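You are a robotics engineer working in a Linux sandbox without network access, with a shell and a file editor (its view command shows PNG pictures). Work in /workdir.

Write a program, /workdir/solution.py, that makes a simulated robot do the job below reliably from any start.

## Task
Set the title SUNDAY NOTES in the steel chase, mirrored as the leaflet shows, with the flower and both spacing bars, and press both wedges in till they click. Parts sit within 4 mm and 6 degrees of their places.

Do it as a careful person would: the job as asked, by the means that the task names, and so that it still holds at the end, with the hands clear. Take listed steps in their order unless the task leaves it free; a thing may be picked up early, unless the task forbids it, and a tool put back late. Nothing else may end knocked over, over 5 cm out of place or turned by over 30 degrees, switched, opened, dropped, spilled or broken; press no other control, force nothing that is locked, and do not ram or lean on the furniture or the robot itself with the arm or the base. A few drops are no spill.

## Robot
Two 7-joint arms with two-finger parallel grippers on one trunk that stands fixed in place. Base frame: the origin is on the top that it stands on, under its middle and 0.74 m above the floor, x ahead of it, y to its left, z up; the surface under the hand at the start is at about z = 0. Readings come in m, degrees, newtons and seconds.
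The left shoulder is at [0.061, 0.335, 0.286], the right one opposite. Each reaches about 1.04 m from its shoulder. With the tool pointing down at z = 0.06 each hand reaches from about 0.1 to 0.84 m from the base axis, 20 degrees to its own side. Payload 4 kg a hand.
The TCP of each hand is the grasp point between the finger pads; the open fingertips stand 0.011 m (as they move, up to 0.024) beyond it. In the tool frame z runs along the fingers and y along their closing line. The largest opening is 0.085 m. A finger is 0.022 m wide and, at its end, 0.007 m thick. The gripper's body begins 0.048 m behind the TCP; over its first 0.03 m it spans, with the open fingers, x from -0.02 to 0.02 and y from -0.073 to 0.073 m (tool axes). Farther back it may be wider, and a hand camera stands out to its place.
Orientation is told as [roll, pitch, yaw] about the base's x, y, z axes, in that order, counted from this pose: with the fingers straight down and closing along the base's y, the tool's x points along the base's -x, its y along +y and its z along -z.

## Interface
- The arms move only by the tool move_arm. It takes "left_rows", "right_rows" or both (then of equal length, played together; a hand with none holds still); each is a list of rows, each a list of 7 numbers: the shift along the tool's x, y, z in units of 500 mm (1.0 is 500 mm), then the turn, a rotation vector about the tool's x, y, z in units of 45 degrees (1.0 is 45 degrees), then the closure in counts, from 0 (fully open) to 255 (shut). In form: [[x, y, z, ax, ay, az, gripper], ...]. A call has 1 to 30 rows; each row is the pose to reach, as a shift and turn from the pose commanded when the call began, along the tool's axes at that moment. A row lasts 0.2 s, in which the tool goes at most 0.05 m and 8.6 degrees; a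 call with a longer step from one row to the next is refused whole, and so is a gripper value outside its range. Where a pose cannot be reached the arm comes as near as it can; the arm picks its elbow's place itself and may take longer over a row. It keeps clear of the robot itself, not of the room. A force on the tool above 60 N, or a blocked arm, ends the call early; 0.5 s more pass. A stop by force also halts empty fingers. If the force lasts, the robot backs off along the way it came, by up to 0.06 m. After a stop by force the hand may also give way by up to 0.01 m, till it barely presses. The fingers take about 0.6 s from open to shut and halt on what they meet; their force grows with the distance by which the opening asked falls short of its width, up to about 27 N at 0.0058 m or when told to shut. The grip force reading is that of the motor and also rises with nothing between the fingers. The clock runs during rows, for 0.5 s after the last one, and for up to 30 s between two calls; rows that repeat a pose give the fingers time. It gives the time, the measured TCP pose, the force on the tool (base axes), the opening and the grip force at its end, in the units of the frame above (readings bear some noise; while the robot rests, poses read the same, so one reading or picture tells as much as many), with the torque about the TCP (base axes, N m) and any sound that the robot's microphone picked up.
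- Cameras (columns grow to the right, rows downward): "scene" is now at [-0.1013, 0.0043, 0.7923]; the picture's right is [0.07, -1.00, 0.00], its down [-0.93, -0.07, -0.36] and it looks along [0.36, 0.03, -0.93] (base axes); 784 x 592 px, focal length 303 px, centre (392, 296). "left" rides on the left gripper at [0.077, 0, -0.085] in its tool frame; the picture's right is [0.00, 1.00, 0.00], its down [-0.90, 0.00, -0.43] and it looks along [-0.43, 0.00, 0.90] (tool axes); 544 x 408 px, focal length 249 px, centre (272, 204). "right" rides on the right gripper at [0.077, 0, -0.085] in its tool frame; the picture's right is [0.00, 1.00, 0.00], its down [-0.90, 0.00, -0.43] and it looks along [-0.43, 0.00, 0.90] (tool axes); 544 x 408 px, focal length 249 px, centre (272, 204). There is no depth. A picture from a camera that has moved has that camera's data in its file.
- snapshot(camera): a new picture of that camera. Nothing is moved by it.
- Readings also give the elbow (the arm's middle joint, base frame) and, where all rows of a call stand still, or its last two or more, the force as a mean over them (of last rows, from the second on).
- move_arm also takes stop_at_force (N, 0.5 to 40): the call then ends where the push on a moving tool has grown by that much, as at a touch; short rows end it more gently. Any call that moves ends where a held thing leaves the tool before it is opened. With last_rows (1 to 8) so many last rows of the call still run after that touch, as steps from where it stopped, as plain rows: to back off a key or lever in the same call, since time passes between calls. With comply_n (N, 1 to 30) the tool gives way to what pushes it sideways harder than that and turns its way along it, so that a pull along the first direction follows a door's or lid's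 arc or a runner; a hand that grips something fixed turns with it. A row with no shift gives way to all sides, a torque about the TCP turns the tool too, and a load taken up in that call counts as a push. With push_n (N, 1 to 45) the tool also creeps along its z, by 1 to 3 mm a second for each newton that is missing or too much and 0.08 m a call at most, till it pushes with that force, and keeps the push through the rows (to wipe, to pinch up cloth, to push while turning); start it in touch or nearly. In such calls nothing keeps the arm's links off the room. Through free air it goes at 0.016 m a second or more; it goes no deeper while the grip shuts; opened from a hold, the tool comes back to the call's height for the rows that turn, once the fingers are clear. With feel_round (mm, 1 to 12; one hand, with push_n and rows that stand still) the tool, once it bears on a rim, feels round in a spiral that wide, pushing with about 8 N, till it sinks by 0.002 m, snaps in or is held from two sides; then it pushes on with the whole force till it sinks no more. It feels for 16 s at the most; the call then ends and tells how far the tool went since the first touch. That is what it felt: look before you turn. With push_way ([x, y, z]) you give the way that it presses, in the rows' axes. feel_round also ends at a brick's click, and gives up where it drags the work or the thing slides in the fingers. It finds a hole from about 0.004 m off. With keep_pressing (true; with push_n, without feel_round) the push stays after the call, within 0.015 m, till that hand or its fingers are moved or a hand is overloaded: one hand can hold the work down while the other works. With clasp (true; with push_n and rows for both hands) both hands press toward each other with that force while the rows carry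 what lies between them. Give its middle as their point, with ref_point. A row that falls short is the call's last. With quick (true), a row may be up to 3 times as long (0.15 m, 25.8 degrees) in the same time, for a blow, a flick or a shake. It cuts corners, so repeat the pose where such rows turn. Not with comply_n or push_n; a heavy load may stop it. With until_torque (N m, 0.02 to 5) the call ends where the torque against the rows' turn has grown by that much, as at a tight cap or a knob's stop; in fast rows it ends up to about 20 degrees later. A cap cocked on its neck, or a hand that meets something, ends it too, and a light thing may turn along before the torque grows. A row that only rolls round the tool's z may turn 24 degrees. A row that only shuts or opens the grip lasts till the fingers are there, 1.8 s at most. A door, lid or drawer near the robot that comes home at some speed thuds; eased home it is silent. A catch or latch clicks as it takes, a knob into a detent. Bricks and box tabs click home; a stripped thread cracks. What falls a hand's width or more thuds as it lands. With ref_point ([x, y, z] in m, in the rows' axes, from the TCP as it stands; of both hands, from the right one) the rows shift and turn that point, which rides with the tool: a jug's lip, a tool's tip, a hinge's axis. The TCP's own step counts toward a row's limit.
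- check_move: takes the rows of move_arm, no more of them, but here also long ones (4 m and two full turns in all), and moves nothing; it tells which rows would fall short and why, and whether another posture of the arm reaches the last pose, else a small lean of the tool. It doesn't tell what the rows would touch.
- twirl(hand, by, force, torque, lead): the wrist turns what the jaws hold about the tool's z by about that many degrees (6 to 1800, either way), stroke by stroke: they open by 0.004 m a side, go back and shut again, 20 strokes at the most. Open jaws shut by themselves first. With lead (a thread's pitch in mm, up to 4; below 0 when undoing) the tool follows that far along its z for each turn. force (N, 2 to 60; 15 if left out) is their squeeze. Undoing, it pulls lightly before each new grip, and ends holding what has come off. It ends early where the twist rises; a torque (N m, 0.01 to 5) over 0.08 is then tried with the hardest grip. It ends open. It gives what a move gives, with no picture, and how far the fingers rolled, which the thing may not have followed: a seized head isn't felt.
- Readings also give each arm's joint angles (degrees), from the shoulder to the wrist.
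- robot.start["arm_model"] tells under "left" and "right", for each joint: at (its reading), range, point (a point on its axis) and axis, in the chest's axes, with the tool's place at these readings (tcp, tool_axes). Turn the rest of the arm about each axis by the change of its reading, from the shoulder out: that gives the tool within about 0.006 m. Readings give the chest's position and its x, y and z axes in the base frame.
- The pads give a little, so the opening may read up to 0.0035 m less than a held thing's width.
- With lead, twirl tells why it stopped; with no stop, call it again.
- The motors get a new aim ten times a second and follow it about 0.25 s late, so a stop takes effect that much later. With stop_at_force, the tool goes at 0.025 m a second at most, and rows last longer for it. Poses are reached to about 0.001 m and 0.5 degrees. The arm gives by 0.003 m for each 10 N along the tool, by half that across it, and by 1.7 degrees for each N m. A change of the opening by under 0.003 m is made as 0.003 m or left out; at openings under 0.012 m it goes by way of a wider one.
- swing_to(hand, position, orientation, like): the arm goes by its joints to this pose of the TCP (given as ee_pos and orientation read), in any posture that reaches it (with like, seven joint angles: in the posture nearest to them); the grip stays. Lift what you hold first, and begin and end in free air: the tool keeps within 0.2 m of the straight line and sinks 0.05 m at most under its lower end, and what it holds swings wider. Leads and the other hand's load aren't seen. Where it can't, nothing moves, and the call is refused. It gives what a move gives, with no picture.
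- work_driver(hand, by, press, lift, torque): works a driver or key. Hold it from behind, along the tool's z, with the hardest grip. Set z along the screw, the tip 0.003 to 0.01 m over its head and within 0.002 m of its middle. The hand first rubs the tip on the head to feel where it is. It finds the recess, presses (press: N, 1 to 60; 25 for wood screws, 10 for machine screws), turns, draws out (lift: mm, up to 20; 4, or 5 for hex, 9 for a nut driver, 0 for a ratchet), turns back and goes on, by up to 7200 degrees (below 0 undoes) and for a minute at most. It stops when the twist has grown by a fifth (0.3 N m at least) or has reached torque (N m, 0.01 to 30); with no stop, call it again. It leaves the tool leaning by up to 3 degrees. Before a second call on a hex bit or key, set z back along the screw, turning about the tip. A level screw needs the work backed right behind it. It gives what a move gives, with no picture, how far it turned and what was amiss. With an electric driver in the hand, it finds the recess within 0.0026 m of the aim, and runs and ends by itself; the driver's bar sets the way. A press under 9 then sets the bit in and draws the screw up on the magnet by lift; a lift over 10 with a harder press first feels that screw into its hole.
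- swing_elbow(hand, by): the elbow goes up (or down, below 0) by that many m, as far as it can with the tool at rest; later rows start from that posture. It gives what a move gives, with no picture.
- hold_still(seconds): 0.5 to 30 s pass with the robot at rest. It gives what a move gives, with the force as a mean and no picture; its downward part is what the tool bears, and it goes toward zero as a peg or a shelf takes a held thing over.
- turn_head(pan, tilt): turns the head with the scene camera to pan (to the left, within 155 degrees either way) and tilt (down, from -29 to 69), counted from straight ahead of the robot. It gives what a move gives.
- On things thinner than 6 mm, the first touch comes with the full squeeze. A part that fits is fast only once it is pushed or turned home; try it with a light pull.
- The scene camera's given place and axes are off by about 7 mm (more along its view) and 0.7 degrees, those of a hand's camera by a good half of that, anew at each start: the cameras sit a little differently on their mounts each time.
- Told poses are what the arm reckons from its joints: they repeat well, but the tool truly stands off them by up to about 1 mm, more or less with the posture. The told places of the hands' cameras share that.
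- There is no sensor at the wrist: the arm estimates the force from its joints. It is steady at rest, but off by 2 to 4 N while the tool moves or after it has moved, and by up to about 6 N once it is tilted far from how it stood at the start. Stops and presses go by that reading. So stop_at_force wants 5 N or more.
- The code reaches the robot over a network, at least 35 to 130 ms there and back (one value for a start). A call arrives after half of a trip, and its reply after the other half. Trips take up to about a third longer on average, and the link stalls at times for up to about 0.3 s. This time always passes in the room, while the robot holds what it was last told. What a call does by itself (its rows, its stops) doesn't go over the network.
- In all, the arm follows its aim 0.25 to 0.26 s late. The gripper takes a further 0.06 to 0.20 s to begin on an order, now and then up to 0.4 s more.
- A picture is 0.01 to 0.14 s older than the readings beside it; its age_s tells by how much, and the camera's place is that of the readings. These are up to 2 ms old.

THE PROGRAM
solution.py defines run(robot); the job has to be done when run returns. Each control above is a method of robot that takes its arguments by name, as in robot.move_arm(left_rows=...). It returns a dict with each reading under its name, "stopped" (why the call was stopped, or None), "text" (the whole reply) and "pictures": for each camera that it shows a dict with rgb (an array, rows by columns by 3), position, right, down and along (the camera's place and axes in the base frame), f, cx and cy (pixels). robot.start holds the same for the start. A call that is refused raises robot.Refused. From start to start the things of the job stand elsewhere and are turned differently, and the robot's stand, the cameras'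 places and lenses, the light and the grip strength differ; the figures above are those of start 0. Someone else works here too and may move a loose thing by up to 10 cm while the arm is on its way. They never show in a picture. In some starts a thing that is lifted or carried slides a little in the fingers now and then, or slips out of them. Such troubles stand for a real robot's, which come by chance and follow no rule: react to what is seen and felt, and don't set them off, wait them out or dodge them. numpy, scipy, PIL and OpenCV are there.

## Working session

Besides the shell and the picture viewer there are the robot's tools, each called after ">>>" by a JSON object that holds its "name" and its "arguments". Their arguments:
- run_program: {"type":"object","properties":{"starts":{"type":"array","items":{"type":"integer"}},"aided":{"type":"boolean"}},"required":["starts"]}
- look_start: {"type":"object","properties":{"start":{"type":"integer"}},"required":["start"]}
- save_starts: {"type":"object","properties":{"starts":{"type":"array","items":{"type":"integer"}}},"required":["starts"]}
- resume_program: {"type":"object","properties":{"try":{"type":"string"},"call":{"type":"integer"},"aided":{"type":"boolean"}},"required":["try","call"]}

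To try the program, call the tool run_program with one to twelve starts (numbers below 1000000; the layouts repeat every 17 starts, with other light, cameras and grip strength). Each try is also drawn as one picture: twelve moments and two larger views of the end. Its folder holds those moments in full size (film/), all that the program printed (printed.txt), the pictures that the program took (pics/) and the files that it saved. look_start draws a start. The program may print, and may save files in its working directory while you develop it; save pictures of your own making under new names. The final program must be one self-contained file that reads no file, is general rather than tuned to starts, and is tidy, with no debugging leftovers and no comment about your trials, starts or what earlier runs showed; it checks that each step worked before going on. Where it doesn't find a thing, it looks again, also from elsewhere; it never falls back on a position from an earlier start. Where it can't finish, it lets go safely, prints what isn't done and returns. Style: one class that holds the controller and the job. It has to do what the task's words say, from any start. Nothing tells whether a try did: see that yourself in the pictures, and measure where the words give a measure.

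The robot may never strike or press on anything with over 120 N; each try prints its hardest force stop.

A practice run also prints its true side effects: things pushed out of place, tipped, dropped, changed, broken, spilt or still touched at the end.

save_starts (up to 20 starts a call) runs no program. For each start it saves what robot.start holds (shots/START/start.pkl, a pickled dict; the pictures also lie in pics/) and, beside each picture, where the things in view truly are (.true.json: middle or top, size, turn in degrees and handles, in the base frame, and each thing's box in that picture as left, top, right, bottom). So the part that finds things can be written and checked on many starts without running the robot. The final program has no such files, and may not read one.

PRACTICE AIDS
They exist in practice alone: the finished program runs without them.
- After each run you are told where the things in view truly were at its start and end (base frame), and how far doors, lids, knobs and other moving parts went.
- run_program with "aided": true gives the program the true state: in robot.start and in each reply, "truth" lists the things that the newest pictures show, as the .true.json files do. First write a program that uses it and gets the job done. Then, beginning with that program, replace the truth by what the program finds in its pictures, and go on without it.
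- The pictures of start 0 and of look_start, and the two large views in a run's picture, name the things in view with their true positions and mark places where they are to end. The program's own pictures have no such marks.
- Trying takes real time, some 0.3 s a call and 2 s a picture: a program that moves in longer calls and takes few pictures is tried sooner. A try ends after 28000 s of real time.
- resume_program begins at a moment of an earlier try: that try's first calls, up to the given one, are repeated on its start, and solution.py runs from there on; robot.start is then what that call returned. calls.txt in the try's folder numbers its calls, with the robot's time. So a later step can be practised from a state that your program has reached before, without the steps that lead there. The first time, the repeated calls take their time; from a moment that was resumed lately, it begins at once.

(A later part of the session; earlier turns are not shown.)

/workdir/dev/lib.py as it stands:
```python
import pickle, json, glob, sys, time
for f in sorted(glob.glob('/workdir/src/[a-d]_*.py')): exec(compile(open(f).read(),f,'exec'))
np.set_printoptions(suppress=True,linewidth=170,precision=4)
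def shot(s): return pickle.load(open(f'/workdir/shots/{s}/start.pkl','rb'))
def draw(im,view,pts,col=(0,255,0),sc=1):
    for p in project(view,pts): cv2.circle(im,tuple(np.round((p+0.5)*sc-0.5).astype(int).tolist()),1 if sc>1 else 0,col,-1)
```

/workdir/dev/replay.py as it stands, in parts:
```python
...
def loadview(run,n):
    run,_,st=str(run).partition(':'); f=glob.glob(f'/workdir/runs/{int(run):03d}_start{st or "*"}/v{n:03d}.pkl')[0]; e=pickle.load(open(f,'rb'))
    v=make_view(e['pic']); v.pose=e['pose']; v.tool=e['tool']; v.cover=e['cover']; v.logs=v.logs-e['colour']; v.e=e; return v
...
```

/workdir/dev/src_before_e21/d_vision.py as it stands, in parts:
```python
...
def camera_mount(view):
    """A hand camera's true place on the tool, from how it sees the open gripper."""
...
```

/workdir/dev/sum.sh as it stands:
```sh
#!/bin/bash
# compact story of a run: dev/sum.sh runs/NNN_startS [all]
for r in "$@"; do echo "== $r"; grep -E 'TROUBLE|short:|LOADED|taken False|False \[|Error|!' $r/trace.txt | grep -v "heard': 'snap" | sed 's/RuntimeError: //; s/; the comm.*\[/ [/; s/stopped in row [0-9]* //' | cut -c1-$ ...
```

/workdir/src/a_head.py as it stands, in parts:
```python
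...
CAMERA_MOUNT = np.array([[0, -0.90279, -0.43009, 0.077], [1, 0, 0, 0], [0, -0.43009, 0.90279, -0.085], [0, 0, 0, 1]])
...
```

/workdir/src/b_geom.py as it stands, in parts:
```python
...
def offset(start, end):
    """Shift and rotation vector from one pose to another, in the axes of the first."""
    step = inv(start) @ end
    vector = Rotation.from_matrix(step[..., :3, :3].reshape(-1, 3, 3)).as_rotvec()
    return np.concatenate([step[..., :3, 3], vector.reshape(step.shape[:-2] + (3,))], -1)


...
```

>>> {"name": "run_program", "arguments": {"starts": [123,133,140,141,143,150,160,177], "aided": true}}

```text
start 123: the program ran to its end; ended at 740 s after 534 calls; force stops 0; side effects: none; picture: runs/047_start123/film.png
truly, at the start (base frame, m): letter s block middle [0.04, 0.109, 0.012], turned 32.0 degrees; letter u block middle [0.552, -0.065, 0.012], turned -77.0 degrees; letter n block middle [0.204, 0.02, 0.017], turned -73.0 degrees; letter d block middle [0.912, 0.028, 0.014], turned -61.0 degrees; letter a block middle [0.728, -0.07, 0.012], turned -80.0 degrees; letter y block middle [0.186, -0.068, 0.012], turned 46.0 degrees; spacing bar middle [0.658, 0.248, 0.007], turned 170.0 degrees; letter n block middle [0.813, 0.024, 0.017], turned -166.0 degrees; letter o block middle [0.361, -0.12, 0.012], turned 91.0 degrees; letter t block middle [0.545, -0.147, 0.012], turned 17.0 degrees; letter e block middle [0.745, 0.094, 0.017], turned -132.0 degrees; letter s block middle [0.87, -0.111, 0.012], turned -97.0 degrees; flower block middle [0.106, 0.025, 0.015], turned 114.0 degrees; spacing bar middle [0.359, -0.066, 0.007], turned 5.0 degrees; locking wedge middle [0.198, -0.131, 0.009], turned -134.0 degrees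; locking wedge middle [0.616, 0.166, 0.009], turned -36.0 degrees
truly, at the end (base frame, m): letter s block middle [0.433, 0.01, 0.016], turned 0.0 degrees; letter u block middle [0.454, 0.01, 0.016], turned 180.0 degrees; letter n block middle [0.477, 0.01, 0.016], turned 180.0 degrees; letter d block middle [0.501, 0.01, 0.016], turned -180.0 degrees; letter a block middle [0.523, 0.01, 0.016], turned -180.0 degrees; letter y block middle [0.546, 0.01, 0.016], turned -180.0 degrees; spacing bar middle [0.5, 0.086, 0.011], turned 180.0 degrees; letter n block middle [0.435, 0.061, 0.016], turned 180.0 degrees; letter o block middle [0.459, 0.061, 0.016], turned 180.0 degrees; letter t block middle [0.482, 0.061, 0.016], turned 180.0 degrees; letter e block middle [0.503, 0.06, 0.016], turned 180.0 degrees; letter s block middle [0.523, 0.06, 0.016], turned 0.0 degrees; flower block middle [0.546, 0.06, 0.016], turned 0.0 degrees; spacing bar middle [0.5, 0.035, 0.011], turned 0.0 degrees; locking wedge middle [0.568, 0.061, 0.021], turned 180.0 degrees; locking wedge middle [0.568, 0.011, 0.021], turned 0.0 degrees
Trouble: the bar does not touch where it should
Trouble: stopped in row 8 (left hand): the held thing left the tool; the commanded pose is now the measured one
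The title is set, and both wedges have clicked.
truth of 16 worst mm/yaw/tilt [1.6 0.5 0. ] clicks 2
seated 16 time  740 pictures 100 cpu 90

start 133: the program ran to its end; ended at 810 s after 567 calls; force stops 0; side effects: none; picture: runs/047_start133/film.png
truly, at the start (base frame, m): letter s block middle [0.548, -0.07, 0.012], turned -100.0 degrees; letter u block middle [0.687, 0.239, 0.012], turned 116.0 degrees; letter n block middle [0.466, 0.001, 0.012], turned 1.0 degrees; letter d block middle [0.652, -0.064, 0.012], turned -75.0 degrees; letter a block middle [0.617, -0.137, 0.012], turned 26.0 degrees; letter y block middle [0.637, 0.048, 0.016], turned -19.0 degrees; spacing bar middle [0.841, 0.291, 0.007], turned 132.0 degrees; letter n block middle [0.964, -0.136, 0.012], turned -29.0 degrees; letter o block middle [0.533, -0.15, 0.012], turned 26.0 degrees; letter t block middle [0.618, 0.171, 0.012], turned -82.0 degrees; letter e block middle [0.579, 0.042, 0.016], turned 29.0 degrees; letter s block middle [0.819, -0.201, 0.012], turned 68.0 degrees; flower block middle [0.224, 0.219, 0.012], turned 14.0 degrees; spacing bar middle [0.34, -0.103, 0.007], turned 35.0 degrees; locking wedge middle [0.455, -0.081, 0.009], turned -91.0 degrees; locking wedge middle [0.713, -0.026, 0.009], turned 151.0 degrees
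truly, at the end (base frame, m): letter s block middle [0.532, 0.01, 0.016], turned -180.0 degrees; letter u block middle [0.553, 0.01, 0.016], turned 180.0 degrees; letter n block middle [0.577, 0.01, 0.016], turned 180.0 degrees; letter d block middle [0.6, 0.01, 0.016], turned 180.0 degrees; letter a block middle [0.623, 0.01, 0.016], turned 180.0 degrees; letter y block middle [0.646, 0.01, 0.016], turned 180.0 degrees; spacing bar middle [0.6, 0.035, 0.011], turned 0.0 degrees; letter n block middle [0.535, 0.06, 0.016], turned 180.0 degrees; letter o block middle [0.559, 0.06, 0.016], turned -180.0 degrees; letter t block middle [0.582, 0.06, 0.016], turned -180.0 degrees; letter e block middle [0.603, 0.06, 0.016], turned 180.0 degrees; letter s block middle [0.622, 0.06, 0.016], turned 0.0 degrees; flower block middle [0.645, 0.06, 0.016], turned 180.0 degrees; spacing bar middle [0.6, 0.085, 0.011], turned 0.0 degrees; locking wedge middle [0.668, 0.061, 0.021], turned 0.0 degrees; locking wedge middle [0.668, 0.011, 0.021], turned 180.0 degrees
The title is set, and both wedges have clicked.
truth of 16 worst mm/yaw/tilt [3.  0.2 0. ] clicks 2
seated 16 time  810 pictures 111 cpu 115

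start 140: the program ran to its end; ended at 776 s after 559 calls; force stops 0; side effects: none; picture: runs/047_start140/film.png
truly, at the start (base frame, m): letter s block middle [0.04, 0.109, 0.012], turned 32.0 degrees; letter u block middle [0.552, -0.065, 0.012], turned -77.0 degrees; letter n block middle [0.204, 0.02, 0.017], turned -73.0 degrees; letter d block middle [0.912, 0.028, 0.014], turned -61.0 degrees; letter a block middle [0.728, -0.07, 0.012], turned -80.0 degrees; letter y block middle [0.186, -0.068, 0.012], turned 46.0 degrees; spacing bar middle [0.658, 0.248, 0.007], turned 170.0 degrees; letter n block middle [0.813, 0.024, 0.017], turned -166.0 degrees; letter o block middle [0.361, -0.12, 0.012], turned 91.0 degrees; letter t block middle [0.545, -0.147, 0.012], turned 17.0 degrees; letter e block middle [0.745, 0.094, 0.017], turned -132.0 degrees; letter s block middle [0.87, -0.111, 0.012], turned -97.0 degrees; flower block middle [0.106, 0.025, 0.015], turned 114.0 degrees; spacing bar middle [0.359, -0.066, 0.007], turned 5.0 degrees; locking wedge middle [0.198, -0.131, 0.009], turned -134.0 degrees; locking wedge middle [0.616, 0.166, 0.009], turned -36.0 degrees
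truly, at the end (base frame, m): letter s block middle [0.432, 0.01, 0.016], turned 0.0 degrees; letter u block middle [0.453, 0.01, 0.016], turned -180.0 degrees; letter n block middle [0.477, 0.01, 0.016], turned -180.0 degrees; letter d block middle [0.5, 0.01, 0.016], turned -180.0 degrees; letter a block middle [0.523, 0.01, 0.016], turned -180.0 degrees; letter y block middle [0.546, 0.01, 0.016], turned -180.0 degrees; spacing bar middle [0.5, 0.086, 0.011], turned -180.0 degrees; letter n block middle [0.435, 0.06, 0.016], turned -180.0 degrees; letter o block middle [0.459, 0.06, 0.016], turned -180.0 degrees; letter t block middle [0.482, 0.06, 0.016], turned -180.0 degrees; letter e block middle [0.503, 0.06, 0.016], turned -180.0 degrees; letter s block middle [0.523, 0.06, 0.016], turned 0.0 degrees; flower block middle [0.545, 0.06, 0.016], turned -180.0 degrees; spacing bar middle [0.5, 0.035, 0.011], turned 0.0 degrees; locking wedge middle [0.568, 0.061, 0.021], turned 180.0 degrees; locking wedge middle [0.568, 0.011, 0.021], turned 0.0 degrees
Trouble: stopped in row 12 (right hand): the held thing left the tool; the commanded pose is now the measured one
Trouble: stopped in row 12 (right hand): the held thing left the tool; the commanded pose is now the measured one
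Trouble: the E is not in the right hand
Trouble: the * is not in the right hand
The title is set, and both wedges have clicked.
truth of 16 worst mm/yaw/tilt [1.7 0.  0. ] clicks 2
seated 16 time  776 pictures 108 cpu 101

start 141: the program ran to its end; ended at 1014 s after 692 calls; force stops 0; side effects: none; picture: runs/047_start141/film.png
truly, at the start (base frame, m): letter s block middle [0.304, -0.089, 0.012], turned -135.0 degrees; letter u block middle [0.911, -0.065, 0.012], turned 60.0 degrees; letter n block middle [0.578, 0.047, 0.016], turned 98.0 degrees; letter d block middle [0.709, 0.169, 0.012], turned -137.0 degrees; letter a block middle [0.646, 0.162, 0.012], turned 92.0 degrees; letter y block middle [0.503, -0.093, 0.012], turned 108.0 degrees; spacing bar middle [0.907, -0.127, 0.007], turned -174.0 degrees; letter n block middle [0.727, 0.292, 0.012], turned -43.0 degrees; letter o block middle [0.451, -0.08, 0.012], turned -161.0 degrees; letter t block middle [0.436, 0.236, 0.012], turned 148.0 degrees; letter e block middle [0.893, 0.021, 0.017], turned 109.0 degrees; letter s block middle [1.016, 0.064, 0.012], turned 89.0 degrees; flower block middle [0.248, 0.12, 0.017], turned 37.0 degrees; spacing bar middle [0.163, -0.073, 0.007], turned 58.0 degrees; locking wedge middle [0.366, -0.143, 0.009], turned 128.0 degrees; locking wedge middle [0.65, -0.083, 0.009], turned 99.0 degrees
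truly, at the end (base frame, m): letter s block middle [0.532, 0.01, 0.016], turned -180.0 degrees; letter u block middle [0.553, 0.01, 0.016], turned 180.0 degrees; letter n block middle [0.577, 0.01, 0.016], turned 180.0 degrees; letter d block middle [0.601, 0.01, 0.016], turned 180.0 degrees; letter a block middle [0.624, 0.01, 0.016], turned -180.0 degrees; letter y block middle [0.647, 0.01, 0.016], turned -180.0 degrees; spacing bar middle [0.6, 0.035, 0.011], turned -180.0 degrees; letter n block middle [0.537, 0.06, 0.016], turned -180.0 degrees; letter o block middle [0.56, 0.06, 0.016], turned -180.0 degrees; letter t block middle [0.583, 0.06, 0.016], turned -180.0 degrees; letter e block middle [0.604, 0.06, 0.016], turned -180.0 degrees; letter s block middle [0.624, 0.06, 0.016], turned -180.0 degrees; flower block middle [0.646, 0.06, 0.016], turned 0.0 degrees; spacing bar middle [0.6, 0.085, 0.011], turned -180.0 degrees; locking wedge middle [0.668, 0.061, 0.021], turned 180.0 degrees; locking wedge middle [0.668, 0.011, 0.021], turned 180.0 degrees
Trouble: the U does not sit in its place
Trouble: the A does not sit in its place
Trouble: the Y does not sit in its place
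The title is set, and both wedges have clicked.
truth of 16 worst mm/yaw/tilt [3.1 0.  0. ] clicks 2
seated 16 time 1014 pictures 135 cpu 134

start 143: the program ran to its end; ended at 867 s after 611 calls; force stops 0; side effects: none; picture: runs/047_start143/film.png
truly, at the start (base frame, m): letter s block middle [0.215, -0.091, 0.012], turned 85.0 degrees; letter u block middle [0.484, -0.053, 0.012], turned -82.0 degrees; letter n block middle [0.038, 0.13, 0.012], turned 36.0 degrees; letter d block middle [0.712, 0.233, 0.012], turned 7.0 degrees; letter a block middle [0.944, 0.031, 0.012], turned 152.0 degrees; letter y block middle [0.221, -0.143, 0.012], turned -95.0 degrees; spacing bar middle [0.843, -0.178, 0.007], turned -61.0 degrees; letter n block middle [0.668, -0.085, 0.015], turned -148.0 degrees; letter o block middle [0.101, -0.071, 0.012], turned -64.0 degrees; letter t block middle [0.537, 0.022, 0.016], turned 37.0 degrees; letter e block middle [0.719, 0.083, 0.017], turned 111.0 degrees; letter s block middle [0.776, 0.046, 0.017], turned 112.0 degrees; flower block middle [0.252, 0.207, 0.012], turned -111.0 degrees; spacing bar middle [0.374, -0.067, 0.007], turned 72.0 degrees; locking wedge middle [0.567, -0.097, 0.009], turned -56.0 degrees; locking wedge middle [0.471, 0.21, 0.009], turned 122.0 degrees
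truly, at the end (base frame, m): letter s block middle [0.522, 0.06, 0.016], turned 180.0 degrees; letter u block middle [0.453, 0.01, 0.016], turned 180.0 degrees; letter n block middle [0.435, 0.06, 0.016], turned 180.0 degrees; letter d block middle [0.5, 0.01, 0.016], turned 180.0 degrees; letter a block middle [0.523, 0.01, 0.016], turned 180.0 degrees; letter y block middle [0.547, 0.01, 0.016], turned 180.0 degrees; spacing bar middle [0.5, 0.086, 0.011], turned 180.0 degrees; letter n block middle [0.477, 0.01, 0.016], turned 180.0 degrees; letter o block middle [0.459, 0.06, 0.016], turned 0.0 degrees; letter t block middle [0.482, 0.06, 0.016], turned -180.0 degrees; letter e block middle [0.503, 0.06, 0.016], turned 180.0 degrees; letter s block middle [0.432, 0.01, 0.016], turned 0.0 degrees; flower block middle [0.545, 0.06, 0.016], turned 0.0 degrees; spacing bar middle [0.5, 0.035, 0.011], turned -180.0 degrees; locking wedge middle [0.568, 0.011, 0.021], turned 0.0 degrees; locking wedge middle [0.568, 0.061, 0.021], turned 0.0 degrees
Trouble: stopped in row 8 (left hand): the held thing left the tool; the commanded pose is now the measured one
The title is set, and both wedges have clicked.
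truth of 16 worst mm/yaw/tilt [1.8 0.1 0. ] clicks 2
seated 16 time  867 pictures 116 cpu 112

start 150: the program ran to its end; ended at 877 s after 608 calls; force stops 0; side effects: none; picture: runs/047_start150/film.png
truly, at the start (base frame, m): letter s block middle [0.548, -0.07, 0.012], turned -100.0 degrees; letter u block middle [0.687, 0.239, 0.012], turned 116.0 degrees; letter n block middle [0.466, 0.001, 0.012], turned 1.0 degrees; letter d block middle [0.652, -0.064, 0.012], turned -75.0 degrees; letter a block middle [0.617, -0.137, 0.012], turned 26.0 degrees; letter y block middle [0.637, 0.048, 0.016], turned -19.0 degrees; spacing bar middle [0.841, 0.291, 0.007], turned 132.0 degrees; letter n block middle [0.964, -0.136, 0.012], turned -29.0 degrees; letter o block middle [0.533, -0.15, 0.012], turned 26.0 degrees; letter t block middle [0.618, 0.171, 0.012], turned -82.0 degrees; letter e block middle [0.579, 0.042, 0.016], turned 29.0 degrees; letter s block middle [0.819, -0.201, 0.012], turned 68.0 degrees; flower block middle [0.224, 0.219, 0.012], turned 14.0 degrees; spacing bar middle [0.34, -0.103, 0.007], turned 35.0 degrees; locking wedge middle [0.455, -0.081, 0.009], turned -91.0 degrees; locking wedge middle [0.713, -0.026, 0.009], turned 151.0 degrees
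truly, at the end (base frame, m): letter s block middle [0.532, 0.01, 0.016], turned 0.0 degrees; letter u block middle [0.553, 0.01, 0.016], turned -180.0 degrees; letter n block middle [0.577, 0.01, 0.016], turned -180.0 degrees; letter d block middle [0.6, 0.01, 0.016], turned -180.0 degrees; letter a block middle [0.622, 0.01, 0.016], turned -180.0 degrees; letter y block middle [0.646, 0.01, 0.016], turned -180.0 degrees; spacing bar middle [0.6, 0.035, 0.011], turned -180.0 degrees; letter n block middle [0.535, 0.06, 0.016], turned -180.0 degrees; letter o block middle [0.559, 0.06, 0.016], turned -180.0 degrees; letter t block middle [0.582, 0.06, 0.016], turned -180.0 degrees; letter e block middle [0.603, 0.06, 0.016], turned -180.0 degrees; letter s block middle [0.622, 0.06, 0.016], turned 0.0 degrees; flower block middle [0.645, 0.06, 0.016], turned 0.0 degrees; spacing bar middle [0.6, 0.086, 0.011], turned 0.0 degrees; locking wedge middle [0.668, 0.061, 0.021], turned -180.0 degrees; locking wedge middle [0.668, 0.011, 0.021], turned -180.0 degrees
Trouble: the arm fell short
Trouble: the arm fell short
The title is set, and both wedges have clicked.
truth of 16 worst mm/yaw/tilt [2.3 0.  0. ] clicks 2
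seated 16 time  876 pictures 118 cpu 128

start 160: the program ran to its end; ended at 1058 s after 718 calls; force stops 0; side effects: none; picture: runs/047_start160/film.png
truly, at the start (base frame, m): letter s block middle [0.215, -0.091, 0.012], turned 85.0 degrees; letter u block middle [0.484, -0.053, 0.012], turned -82.0 degrees; letter n block middle [0.038, 0.13, 0.012], turned 36.0 degrees; letter d block middle [0.712, 0.233, 0.012], turned 7.0 degrees; letter a block middle [0.944, 0.031, 0.012], turned 152.0 degrees; letter y block middle [0.221, -0.143, 0.012], turned -95.0 degrees; spacing bar middle [0.843, -0.178, 0.007], turned -61.0 degrees; letter n block middle [0.668, -0.085, 0.015], turned -148.0 degrees; letter o block middle [0.101, -0.071, 0.012], turned -64.0 degrees; letter t block middle [0.537, 0.022, 0.016], turned 37.0 degrees; letter e block middle [0.719, 0.083, 0.017], turned 111.0 degrees; letter s block middle [0.776, 0.046, 0.017], turned 112.0 degrees; flower block middle [0.252, 0.207, 0.012], turned -111.0 degrees; spacing bar middle [0.374, -0.067, 0.007], turned 72.0 degrees; locking wedge middle [0.567, -0.097, 0.009], turned -56.0 degrees; locking wedge middle [0.471, 0.21, 0.009], turned 122.0 degrees
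truly, at the end (base frame, m): letter s block middle [0.432, 0.01, 0.016], turned 0.0 degrees; letter u block middle [0.453, 0.01, 0.016], turned -180.0 degrees; letter n block middle [0.435, 0.06, 0.016], turned -180.0 degrees; letter d block middle [0.5, 0.01, 0.016], turned -180.0 degrees; letter a block middle [0.523, 0.01, 0.016], turned 180.0 degrees; letter y block middle [0.546, 0.01, 0.016], turned -180.0 degrees; spacing bar middle [0.5, 0.086, 0.011], turned 180.0 degrees; letter n block middle [0.477, 0.01, 0.016], turned -180.0 degrees; letter o block middle [0.459, 0.06, 0.016], turned 180.0 degrees; letter t block middle [0.483, 0.06, 0.016], turned 180.0 degrees; letter e block middle [0.504, 0.06, 0.016], turned 180.0 degrees; letter s block middle [0.523, 0.06, 0.016], turned 0.0 degrees; flower block middle [0.546, 0.06, 0.016], turned 180.0 degrees; spacing bar middle [0.5, 0.035, 0.011], turned 0.0 degrees; locking wedge middle [0.568, 0.061, 0.021], turned 180.0 degrees; locking wedge middle [0.568, 0.011, 0.021], turned 0.0 degrees
Trouble: the E is not in the left hand
Trouble: stopped in row 20 (left hand): the held thing left the tool; the commanded pose is now the measured one
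Trouble: stopped in row 7 (right hand): the held thing left the tool; the commanded pose is now the measured one
The title is set, and both wedges have clicked.
truth of 16 worst mm/yaw/tilt [1.7 0.  0. ] clicks 2
seated 16 time 1058 pictures 139 cpu 147

start 177: the program ran to its end; ended at 1039 s after 707 calls; force stops 0; side effects: none; picture: runs/047_start177/film.png
truly, at the start (base frame, m): letter s block middle [0.215, -0.091, 0.012], turned 85.0 degrees; letter u block middle [0.484, -0.053, 0.012], turned -82.0 degrees; letter n block middle [0.038, 0.13, 0.012], turned 36.0 degrees; letter d block middle [0.712, 0.233, 0.012], turned 7.0 degrees; letter a block middle [0.944, 0.031, 0.012], turned 152.0 degrees; letter y block middle [0.221, -0.143, 0.012], turned -95.0 degrees; spacing bar middle [0.843, -0.178, 0.007], turned -61.0 degrees; letter n block middle [0.668, -0.085, 0.015], turned -148.0 degrees; letter o block middle [0.101, -0.071, 0.012], turned -64.0 degrees; letter t block middle [0.537, 0.022, 0.016], turned 37.0 degrees; letter e block middle [0.719, 0.083, 0.017], turned 111.0 degrees; letter s block middle [0.776, 0.046, 0.017], turned 112.0 degrees; flower block middle [0.252, 0.207, 0.012], turned -111.0 degrees; spacing bar middle [0.374, -0.067, 0.007], turned 72.0 degrees; locking wedge middle [0.567, -0.097, 0.009], turned -56.0 degrees; locking wedge middle [0.471, 0.21, 0.009], turned 122.0 degrees
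truly, at the end (base frame, m): letter s block middle [0.432, 0.01, 0.016], turned 0.0 degrees; letter u block middle [0.453, 0.01, 0.016], turned 180.0 degrees; letter n block middle [0.435, 0.06, 0.016], turned -180.0 degrees; letter d block middle [0.5, 0.01, 0.016], turned 180.0 degrees; letter a block middle [0.522, 0.01, 0.016], turned 180.0 degrees; letter y block middle [0.546, 0.01, 0.016], turned 180.0 degrees; spacing bar middle [0.5, 0.086, 0.011], turned 0.0 degrees; letter n block middle [0.477, 0.01, 0.016], turned 180.0 degrees; letter o block middle [0.459, 0.06, 0.016], turned -180.0 degrees; letter t block middle [0.482, 0.06, 0.016], turned -180.0 degrees; letter e block middle [0.503, 0.06, 0.016], turned 180.0 degrees; letter s block middle [0.522, 0.06, 0.016], turned 0.0 degrees; flower block middle [0.545, 0.06, 0.016], turned 0.0 degrees; spacing bar middle [0.5, 0.035, 0.011], turned 0.0 degrees; locking wedge middle [0.568, 0.011, 0.021], turned 0.0 degrees; locking wedge middle [0.568, 0.061, 0.021], turned 0.0 degrees
Trouble: the elbow has no room
Trouble: stopped in row 1 (left hand): the held thing left the tool; the commanded pose is now the measured one
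Trouble: stopped in row 6 (left hand): the held thing left the tool; the commanded pose is now the measured one
Trouble: stopped in row 4 (left hand): the held thing left the tool; the commanded pose is now the measured one
The title is set, and both wedges have clicked.
truth of 16 worst mm/yaw/tilt [1.9 0.  0. ] clicks 2
seated 16 time 1039 pictures 138 cpu 135
```

```bash
cd /workdir; python dev/t50.py 047 | sed -n '/NEW/p;/nearest wall/,$p' | cut -c1-150 | head -16; W=200 N=9 dev/sum.sh runs/047_start{123,150,177}; grep -E "sits|let go|chase|TROUBLE|take [A-Z*]|inspect" runs/047_start141/trace.txt | head -75 | cut -c1-150
```

```text
nearest wall
start177   86 right dev 0 n 1 min pred 1 end pred 1 act 1 [ -5.  19. -23. 116. -18.  42. 116.]
start177   89 right dev 1 n 8 min pred 1 end pred 63 act 62 [ 22.  31. -17. 105.  12.  46. 105.]
start177   85 right dev 1 n 1 min pred 1 end pred 1 act 1 [ -5.  19. -23. 116. -18.  42. 116.]
start177   84 right dev 1 n 1 min pred 3 end pred 3 act 2 [ -5.  15. -23. 112. -18.  50. 115.]
start133   16 right dev 2 n 20 min pred 4 end pred 100 act 101 [32. 52. -4. 49.  3. 79. 55.]
start123   26 right dev 5 n 20 min pred 9 end pred 92 act 95 [33. 40. -7. 74.  5. 67. 50.]
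start177  656 right dev 1 n 4 min pred 10 end pred 12 act 12 [ 8.  2. -9. 78.  2. 98. 76.]
start160  394 right dev 6 n 20 min pred 12 end pred 72 act 73 [ 37.  23. -36.  89.  13.  71.  65.]
start177   27 right dev 3 n 20 min pred 12 end pred 96 act 97 [33. 39. -7. 74.  4. 67. 50.]
start150  406 right dev 2 n 20 min pred 12 end pred 48 act 48 [17. 23.  9. 80. -1. 67. -8.]
start140   27 right dev 4 n 20 min pred 12 end pred 96 act 97 [33. 39. -7. 74.  4. 67. 50.]
start143  551 right dev 5 n 20 min pred 13 end pred 148 act 149 [ 57.  44. -17.  77.  13.  60.  -6.]
start177  660 right dev 1 n 16 min pred 13 end pred 145 act 146 [ 57.  44. -17.  78.  14.  60.  -8.]
start141   17 right dev 3 n 20 min pred 13 end pred 108 act 109 [31. 53. -3. 48.  3. 80. 57.]
start150   24 right dev 4 n 20 min pred 13 end pred 106 act 108 [30. 51. -3. 51.  3. 78. 57.]
== runs/047_start123
 264    ! move_arm (right hand): the force on the tool changed by as muc 
 520    ! move_arm (left hand): the force on the tool changed by as much 
 520 TROUBLE the bar does not touch where it should ['advance', 'set_part', 'lay_bar', 'feel', 'feel']
 524    ! move_arm (left hand): the held thing left the tool; the comman 
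 524 TROUBLE (left hand): the held thing left the tool ['recover', 'put_aside', 'put_aside', 'sweep_to', 'go']
== runs/047_start150
     short: [ 0.6  1.7 -5.6] [33.  68.3  0.3 38.8 -0.6 73.  37.5] [-0.5 -0.9  8.7] []
  50 TROUBLE the arm fell short ['advance', 'take', 'take', 'go']
     short: [ 0.1 -1.8 -5.2] [ 19.7  61.4 -16.   56.7  15.8  63.7  74.1] [-0.2  0.6  6.5] []
  84 TROUBLE the arm fell short ['advance', 'take', 'take', 'go']
 158    ! move_arm (left hand): the force on the tool changed by as much 
     short: [ 4.9 -1.1 -1.9] [ 33.7  60.   16.8  57.1 -13.9  58.7 -19.5] [ 6.9  0.1 -1.4] []
 658    ! move_arm (right hand): the force on the tool changed by as muc 
== runs/047_start177
  85 TROUBLE the elbow has no room ['advance', 'examine', 'examine', 'puzzle_out', 'puzzle_out', 'sweep_to', 'go']
 285    ! move_arm (left hand): the held thing left the tool; the comman 
 285 TROUBLE (left hand): the held thing left the tool ['advance', 'put_aside', 'put_aside', 'sweep_to', 'go']
 744    ! move_arm (left hand): the held thing left the tool; the comman 
 744 TROUBLE (left hand): the held thing left the tool ['advance', 'set_part', 'travel', 'sweep_to', 'go']
 763    ! move_arm (left hand): the held thing left the tool; the comman 
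 763 TROUBLE (left hand): the held thing left the tool ['advance', 'set_part', 'travel', 'sweep_to', 'go']
 781   taken False v107 [603.3 176.8  11.5] tilt 1.1 width 33.6
 852    ! move_arm (left hand): the force on the tool changed by as much 
  17   v2 chase [-0. -0. -0.] -0.00
  26   v3 chase [ 0.  -0.   0.1] -0.00
  50 take N left [22.3 -3.2 15.6] MOVE lean 0 cost 0.2
  83 take S left [299.2 130.9  11.2] SET lean 0 cost 0.4
  94   v15 chase [-0.3 -3.6  0.1] -0.01
 102   let go [-0.6  0.1  0.8] [-0.  0.  0.] force [0.1 0.3 0.1]
 103   v16 sits S True [ 1.5 -1.   0.4] [ 0.2 -0.8  0.3] 0.85 0.83
 119 take U left [-313.   112.1   12.5] MOVE lean 45 cost 1.5
 144 take U left [210.    0.   16.5] SET lean 0 cost 1.4
 155   v23 chase [-0.  -3.4 -0.5] 0.03
 164   let go [-0.9  0.7  0.5] [ 0.1 -0.   0.1] force [ 1.  -0.5  0.2]
 165   v24 sits U False [-3.8 -0.1  0.8] [-0.  -0.4 -0.5] 0.94 0.83
 165 TROUBLE RuntimeError: the U does not sit in its place ['advance', 'set_part']
 200   v29 chase [ 1.8  0.2 -0.3] 0.07
 200 inspect v29 2 -> 2 [] worst mm 2.2 yaw 0.2 share 0.84 match 0.81
 203 take N right [137.  -67.4  12.5] SET lean 0 cost 0.3
 215   v32 chase [ 0.  -0.2 -0.1] -0.05
 223   let go [-0.6  1.   0.8] [0.1 0.  0.1] force [-0.3 -0.4 -0.7]
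 224   v33 sits N True [ 0.2 -0.1 -0.1] [ 0.2  0.  -0.1] 0.99 0.86
 232 take D right [-110.5 -121.5   12.1] SET lean 20 cost 1.3
 243   v36 chase [-0.3  0.7  0. ] 0.14
 251   let go [-0.7  0.3  0.8] [-0.1  0.1 -0.1] force [-1.7 -1.8  1.2]
 252   v37 sits D True [-0.3 -0.1 -0.7] [-0.1 -1.3 -1. ] 0.82 0.82
 264 take A left [ -48.3 -114.7   13.6] SET lean 0 cost 1.4
 275   v40 chase [-0.3 -3.5 -0.2] 0.10
 284   let go [-0.3 -0.6  0.6] [0.2 0.1 0.3] force [-0.2  0.1  2.9]
 285   v41 sits A False [-3.9 -1.7  3. ] [ 0.4 -0.8  0.5] 0.82 0.78
 285 TROUBLE RuntimeError: the A does not sit in its place ['advance', 'set_part']
 304 take A left [-26.5  32.8  16.5] SET lean 0 cost 0.6
 315   v48 chase [-0.  -3.3 -0.2] 0.10
 324   let go [-0.5 -0.2  1.1] [ 0.2 -0.  -0.1] force [-1.2 -0.5  0.1]
 325   v49 sits A True [-1.9 -0.4  0.2] [ 0.1 -0.4 -0.5] 0.87 0.81
 330   v50 chase [-0.1 -2.4  0. ] 0.02
 330 inspect v50 5 -> 5 [] worst mm 1.9 yaw 1.7 share 0.86 match 0.84
 336 take Y left [ 98.1 139.9  11.6] SET lean 0 cost 0.5
 349   v53 chase [-0.3 -3.4 -0.3] -0.05
 358   let go [-0.7  0.1  1. ] [ 0.1  0.1 -0. ] force [2.  1.  0.3]
 359   v54 sits Y False [-3.2 -0.9  1.4] [ 0.8 -0.3 -0. ] 0.8 0.85
 359 TROUBLE RuntimeError: the Y does not sit in its place ['advance', 'set_part']
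 379 take Y left [-49.3  34.1  17. ] SET lean 0 cost 0.7
 389   v61 chase [-0.3 -2.6 -0.5] 0.27
 397   let go [-0.3  0.4  0.7] [ 0.   0.1 -0.1] force [-0.8 -1.2  0.1]
 398   v62 sits Y True [-1.7 -0.2 -0.1] [ 0.6  0.3 -0. ] 0.8 0.83
 403   v63 chase [ 0.1 -2.6  0.4] -0.12
 403 inspect v63 6 -> 6 [] worst mm 1.9 yaw 0.9 share 0.87 match 0.82
 458   v68 chase [-0.2 -2.4 -0.4] 0.22
 473   let go [-0.1 -0.2  3.3] [-0.2  1.9 -0.1] force [-1.7  0.9  1.2]
 474   v69 sits bar True
 479   v70 chase [ 0.2 -2.8  0.1] -0.05
 479 inspect v70 7 -> 7 [] worst mm 1.9 yaw 0.7 share 0.86 match 0.84
 483 take N left [-125.7 -244.4   11. ] SET lean 0 cost 0.3
 498   v73 chase [-0.  -2.4 -0.3] -0.05
 506   let go [-0.6  0.5  0.3] [ 0.2 -0.3  0.3] force [ 0.6 -1.3  1.2]
 507   v74 sits N True [-2.7  0.1  0.1] [ 0.1 -0.6  0.4] 0.96 0.77
 511 take O left [148.9 127.4  12. ] SET lean 0 cost 0.3
 523   v77 chase [-0.1 -2.  -0.2] -0.01
 531   let go [-0.9 -0.2  0.9] [-0.3  0.1  0.2] force [-1.6 -1.2  2.2]
 532   v78 sits O True [-2.  -0.7 -0.1] [ 0.2 -0.6 -0.4] 0.94 0.88
 535 take T left [ 165.9 -190.9   11.9] SET lean 0 cost 0.5
 546   v81 chase [-0.6 -2.3 -0.4] 0.11
 555   let go [-0.5 -0.   1.1] [ 0.1  0.1 -0.2] force [-0.6  1.3 -1.5]
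 556   v82 sits T True [-1.6 -0.3  0.6] [0.5 0.6 0. ] 0.91 0.87
 561 take E left [-295.4   26.    15.6] MOVE lean 60 cost 2.2
 589 take E left [210.    0.   16.5] SET lean 0 cost 1.0
 600   v87 chase [-0.7 -2.7 -0.6] 0.26
 609   let go [-0.8 -0.7  1.1] [-0.2  0.1  0.4] force [ 1.5 -0.1  0.1]
 610   v88 sits E True [-2.2 -0.8 -0.2] [-0.1 -0.8  0.4] 0.81 0.76
 623 take S left [-419.6  -17.    12.1] MOVE lean 60 cost 4.8
 651 take S left [140.   70.   11.5] SET lean 0 cost 1.3
 664   v93 chase [-0.3 -2.6 -0.4] 0.07
 672   let go [-0.2  0.4  0.5] [ 0.1  0.1 -0.1] force [-0.4  0.4 -1. ]
 673   v94 sits S True [-1.9 -0.   0.2] [-0.  -1.2 -0.1] 0.93 0.78
 685 take * right [356.  -76.4  15.6] SET lean 0 cost 1.5
 697   v97 chase [ 0.   0.4 -0.2] 0.01
 706   let go [-0.6  0.4  0.6] [-0.2 -0.3  0.1] force [-1.4 -0.8  0.5]
```

```bash
cd /workdir; cat > dev/t52.py <<'E'
exec(open('/workdir/dev/replay.py').read())
import re
for r in sorted(sum([glob.glob(f'/workdir/runs/{p}_*') for p in sys.argv[1:]],[])):
    T=open(r+'/trace.txt').read().splitlines(); hand=None; D={'left':[],'right':[]}; S={'left':[],'right':[]}; F={'left':[],'right':[]}
    for i,l in enumerate(T):
        m=re.search(r'take \S+ (left|right)',l)
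        if m: hand=m[1]
        num=lambda s:[float(x) for x in re.search(r'\[([^\]]*)\]',s)[1].split()]
        if ' chase [' in l and 'load moved' in T[i-1]: D[hand].append(num(l))
        if re.search(r'sits [A-Z*] ',l): S[hand].append(num(l))
    print(r.split('/')[-1].ljust(14),*['%s n%2d chase y %5.1f  sits x %5.1f y %5.1f z %4.1f |'%(h[0],len(S[h]),np.median(np.array(D[h])[:,1]),*np.median(S[h],0)) if S[h] else ' '*52 for h in D])
E
python dev/t52.py 041 042 046 047
```

```text
041_start73    l n10 chase y   0.5  sits x  -0.9 y  -0.3 z -0.2 | r n 2 chase y   1.4  sits x  -0.1 y  -0.2 z  0.2 |
041_start74    l n 5 chase y   0.2  sits x  -0.4 y  -0.3 z  0.2 | r n 7 chase y   1.0  sits x  -0.4 y  -0.2 z -0.1 |
041_start75    l n 9 chase y   0.7  sits x  -0.8 y   0.1 z -0.5 | r n 3 chase y   0.5  sits x  -0.5 y  -0.2 z -0.2 |
041_start76    l n 7 chase y  -1.2  sits x  -0.5 y  -0.4 z -0.2 | r n 7 chase y   0.7  sits x  -0.7 y  -0.1 z  0.1 |
041_start77    l n12 chase y   1.0  sits x  -0.6 y  -0.1 z -0.3 |                                                     
041_start78    l n 7 chase y   0.8  sits x  -1.4 y  -0.3 z  0.1 | r n 5 chase y   1.0  sits x  -0.7 y   0.0 z -0.7 |
041_start79    l n 5 chase y  -0.4  sits x  -0.1 y  -0.1 z  0.1 | r n 7 chase y   0.0  sits x  -1.2 y  -0.2 z  0.2 |
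041_start80    l n 4 chase y  -0.3  sits x  -0.9 y   0.0 z -0.3 | r n 8 chase y   0.2  sits x  -0.9 y  -0.2 z -0.2 |
041_start81    l n 4 chase y  -0.4  sits x  -0.2 y  -0.5 z  0.2 | r n 8 chase y   1.3  sits x  -0.8 y  -0.1 z -0.2 |
041_start82    l n 6 chase y  -0.3  sits x  -1.0 y  -0.1 z -0.1 | r n 6 chase y   0.2  sits x  -0.3 y  -0.1 z -0.1 |
041_start83    l n 6 chase y   1.6  sits x   0.2 y  -0.3 z -0.2 | r n 6 chase y  -0.6  sits x  -0.8 y   0.1 z -0.2 |
041_start84    l n 6 chase y   0.1  sits x  -0.5 y  -0.1 z -0.4 | r n 6 chase y   0.7  sits x  -1.0 y   0.1 z -0.6 |
042_start85    l n 5 chase y   0.8  sits x  -0.4 y   0.1 z -0.7 | r n 7 chase y  -0.2  sits x  -0.5 y   0.1 z -0.3 |
042_start86    l n 9 chase y   1.4  sits x  -0.4 y   0.0 z -0.2 | r n 3 chase y   0.5  sits x  -1.3 y  -0.2 z -0.2 |
042_start87    l n 2 chase y   0.8  sits x   0.0 y   0.1 z -0.1 | r n10 chase y   0.3  sits x  -1.0 y   0.0 z -0.1 |
042_start88    l n 2 chase y   0.9  sits x  -0.9 y   0.1 z -0.6 | r n10 chase y   0.2  sits x  -0.9 y  -0.1 z -0.6 |
042_start89                                                         r n12 chase y   1.6  sits x  -1.2 y  -0.2 z -0.6 |
042_start90    l n11 chase y  -1.4  sits x  -1.0 y  -0.1 z  0.0 | r n 1 chase y   0.3  sits x  -0.1 y  -0.2 z -0.1 |
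042_start91    l n 5 chase y  -0.2  sits x  -0.3 y   0.1 z -0.3 | r n 7 chase y   0.5  sits x  -0.6 y   0.1 z -0.2 |
042_start92    l n 7 chase y  -0.8  sits x  -0.6 y  -0.3 z  0.0 | r n 5 chase y  -0.1  sits x  -0.8 y  -0.3 z -0.3 |
042_start93    l n 3 chase y  -1.0  sits x  -1.3 y  -0.1 z  0.2 | r n 9 chase y   0.3  sits x  -0.9 y  -0.1 z -0.2 |
042_start94    l n 7 chase y   1.0  sits x  -0.4 y   0.1 z -0.3 | r n 5 chase y   0.9  sits x  -1.2 y  -0.2 z -0.2 |
042_start95    l n 6 chase y   1.1  sits x  -0.6 y  -0.1 z -0.3 | r n 6 chase y   1.2  sits x  -0.5 y  -0.2 z -0.4 |
042_start96    l n 6 chase y  -0.2  sits x  -0.3 y  -0.2 z -0.2 | r n 6 chase y   0.6  sits x  -1.2 y   0.0 z -0.4 |
046_start106                                                        r n12 chase y   0.6  sits x  -0.8 y  -0.2 z -0.1 |
046_start107   l n 7 chase y  -0.5  sits x  -0.8 y   0.0 z -0.1 | r n 5 chase y   0.9  sits x  -0.8 y  -0.1 z -0.2 |
046_start109   l n 7 chase y  -0.8  sits x  -0.7 y   0.1 z -0.1 | r n 5 chase y   0.4  sits x  -1.1 y  -0.2 z -0.2 |
046_start116   l n 5 chase y  -0.2  sits x  -0.7 y   0.0 z -0.1 | r n 7 chase y   0.4  sits x  -0.9 y  -0.2 z  0.1 |
046_start124   l n 9 chase y  -0.7  sits x  -0.9 y  -0.3 z -0.6 | r n 3 chase y  -0.1  sits x   0.0 y  -0.5 z -1.2 |
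046_start126   l n 7 chase y  -1.0  sits x  -0.5 y  -0.3 z -0.2 | r n 5 chase y   0.7  sits x  -0.7 y  -0.1 z -0.2 |
047_start123                                                        r n12 chase y   0.9  sits x  -0.7 y  -0.1 z -0.5 |
047_start133   l n 6 chase y   0.3  sits x  -0.8 y   0.1 z  0.2 | r n 6 chase y   0.2  sits x  -0.9 y  -0.2 z -0.3 |
047_start140                                                        r n12 chase y   0.2  sits x  -0.9 y  -0.1 z -0.3 |
047_start141   l n11 chase y  -2.6  sits x  -2.0 y  -0.4 z  0.2 | r n 3 chase y   0.4  sits x  -0.3 y  -0.1 z -0.4 |
047_start143   l n 8 chase y  -1.2  sits x  -0.4 y  -0.1 z -0.4 | r n 4 chase y   0.6  sits x  -0.8 y   0.0 z -0.1 |
047_start150   l n 6 chase y  -0.9  sits x  -0.5 y  -0.1 z -0.2 | r n 6 chase y   0.8  sits x  -0.3 y  -0.2 z -0.1 |
047_start160   l n 7 chase y  -0.2  sits x  -0.5 y   0.0 z -0.2 | r n 5 chase y   0.2  sits x  -1.2 y  -0.3 z -0.2 |
047_start177   l n 7 chase y  -1.6  sits x  -0.6 y  -0.1 z -0.2 | r n 5 chase y  -0.5  sits x  -0.6 y  -0.1 z -0.2 |
```

```bash
cd /workdir; cat > dev/t53.py <<'E'
exec(open('/workdir/dev/replay.py').read())
import re
np.set_printoptions(precision=1)
run=sys.argv[1]; r=glob.glob('/workdir/runs/%03d_start%s'%(int(run.split(':')[0]),run.split(':')[1]))[0]
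T=open(r+'/trace.txt').read()
for n in range(0,int(sys.argv[2])):
    v=loadview(run,n)
    if v.e['camera']=='scene' or v.e['load'][v.e['camera']]: continue
    used=inv(v.tool)@v.pose; m,s=camera_mount(v)
    if s>0.5: o=offset(used,m); print(n,v.e['camera'],'%.2f'%s,o[:3]*1e3,o[3:]*1e3,'   used vs nominal',offset(CAMERA_MOUNT,used)*1e3)
E
python dev/t53.py 47:141 70
```

```text
0 right 0.96 [ 0.  0. -0.] [ 0. -0.  0.]    used vs nominal [  2.   -3.6 -10.   -4.9   1.7  -1. ]
2 right 0.97 [0. 0. 0.] [ 0.4 -0.2  0.5]    used vs nominal [  2.   -3.6 -10.   -4.9   1.7  -1. ]
3 left 0.90 [-0.  -0.1  0. ] [-1.8  0.  -0.1]    used vs nominal [-2.9  5.   2.7 -5.3 -5.8 -4.4]
4 left 0.89 [-0.  -0.2  0. ] [-2.3  0.2 -0.2]    used vs nominal [-2.9  5.   2.7 -5.3 -5.8 -4.4]
5 left 0.93 [-0.1 -0.   0. ] [-0.6  0.7  0. ]    used vs nominal [-2.9  5.   2.7 -5.3 -5.8 -4.4]
6 left 0.89 [-0.  -0.1 -0. ] [-1.3  0.1  0.2]    used vs nominal [-2.9  5.   2.7 -5.3 -5.8 -4.4]
7 left 0.94 [ 0.  -0.2  0. ] [-2.6 -0.3 -0.1]    used vs nominal [-2.9  5.   2.7 -5.3 -5.8 -4.4]
10 left 0.95 [-0.  -0.2  0. ] [-2.5 -0.2 -0.2]    used vs nominal [-2.9  5.   2.7 -5.3 -5.8 -4.4]
11 left 0.95 [-0.  -0.1 -0. ] [-1.  -0.  -0.2]    used vs nominal [-2.9  5.   2.7 -5.3 -5.8 -4.4]
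12 left 0.95 [ 0. -0. -0.] [-0.4 -0.1  0.2]    used vs nominal [-2.9  5.   2.7 -5.3 -5.8 -4.4]
13 left 0.55 [17.8  5.1 -9.4] [5.3 5.3 4.3]    used vs nominal [-2.9  5.   2.7 -5.3 -5.8 -4.4]
17 left 0.95 [ 0.  -0.4 -0.1] [-4.2 -0.1 -0.1]    used vs nominal [-2.9  5.   2.7 -5.3 -5.8 -4.4]
18 left 0.95 [-0.  -0.4 -0.1] [-4.3  0.1 -0.1]    used vs nominal [-2.9  5.   2.7 -5.3 -5.8 -4.4]
25 right 0.99 [ 0.1  0.  -0. ] [ 0.2 -0.3  0.5]    used vs nominal [  2.   -3.6 -10.   -4.9   1.7  -1. ]
26 right 1.00 [ 0. -0. -0.] [ 0.  -0.2  0.5]    used vs nominal [  2.   -3.6 -10.   -4.9   1.7  -1. ]
27 right 0.99 [ 0.1 -0.1  0. ] [-0.8 -0.2  0.3]    used vs nominal [  2.   -3.6 -10.   -4.9   1.7  -1. ]
28 right 0.98 [ 0.   0.1 -0. ] [ 0.8 -0.2  0.4]    used vs nominal [  2.   -3.6 -10.   -4.9   1.7  -1. ]
29 right 0.99 [ 0.1 -0.1  0. ] [-0.8 -0.5  0.3]    used vs nominal [  2.   -3.6 -10.   -4.9   1.7  -1. ]
42 left 0.97 [-0.5  0.3  0.1] [ 3.8  3.6 -1.3]    used vs nominal [-2.9  5.   2.7 -5.3 -5.8 -4.4]
43 left 0.95 [-0.  -0.2 -0. ] [-3.1  0.  -0.2]    used vs nominal [-2.9  5.   2.7 -5.3 -5.8 -4.4]
44 left 0.95 [-0.1 -0.2 -0. ] [-2.   0.4 -0.5]    used vs nominal [-2.9  5.   2.7 -5.3 -5.8 -4.4]
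45 left 0.95 [-0.  -0.3 -0. ] [-3.4 -0.1 -0.1]    used vs nominal [-2.9  5.   2.7 -5.3 -5.8 -4.4]
50 left 0.92 [-0.1 -0.2 -0.1] [-2.4  0.4 -0.3]    used vs nominal [-2.9  5.   2.7 -5.3 -5.8 -4.4]
55 left 0.86 [-0.7  0.2 -0.2] [ 4.5  5.7 -0.1]    used vs nominal [-2.9  5.   2.7 -5.3 -5.8 -4.4]
56 left 0.92 [-0.  -0.8 -0.3] [-6.8  0.4  1.4]    used vs nominal [-2.9  5.   2.7 -5.3 -5.8 -4.4]
57 left 0.92 [ 0.  -0.8 -0.3] [-6.9  0.1  1.5]    used vs nominal [-2.9  5.   2.7 -5.3 -5.8 -4.4]
58 left 0.95 [-0.5 -0.2 -0.2] [-0.8  4.1 -0.7]    used vs nominal [-2.9  5.   2.7 -5.3 -5.8 -4.4]
63 left 0.92 [-0.1 -0.1 -0. ] [-1.6  0.4 -0.3]    used vs nominal [-2.9  5.   2.7 -5.3 -5.8 -4.4]
```

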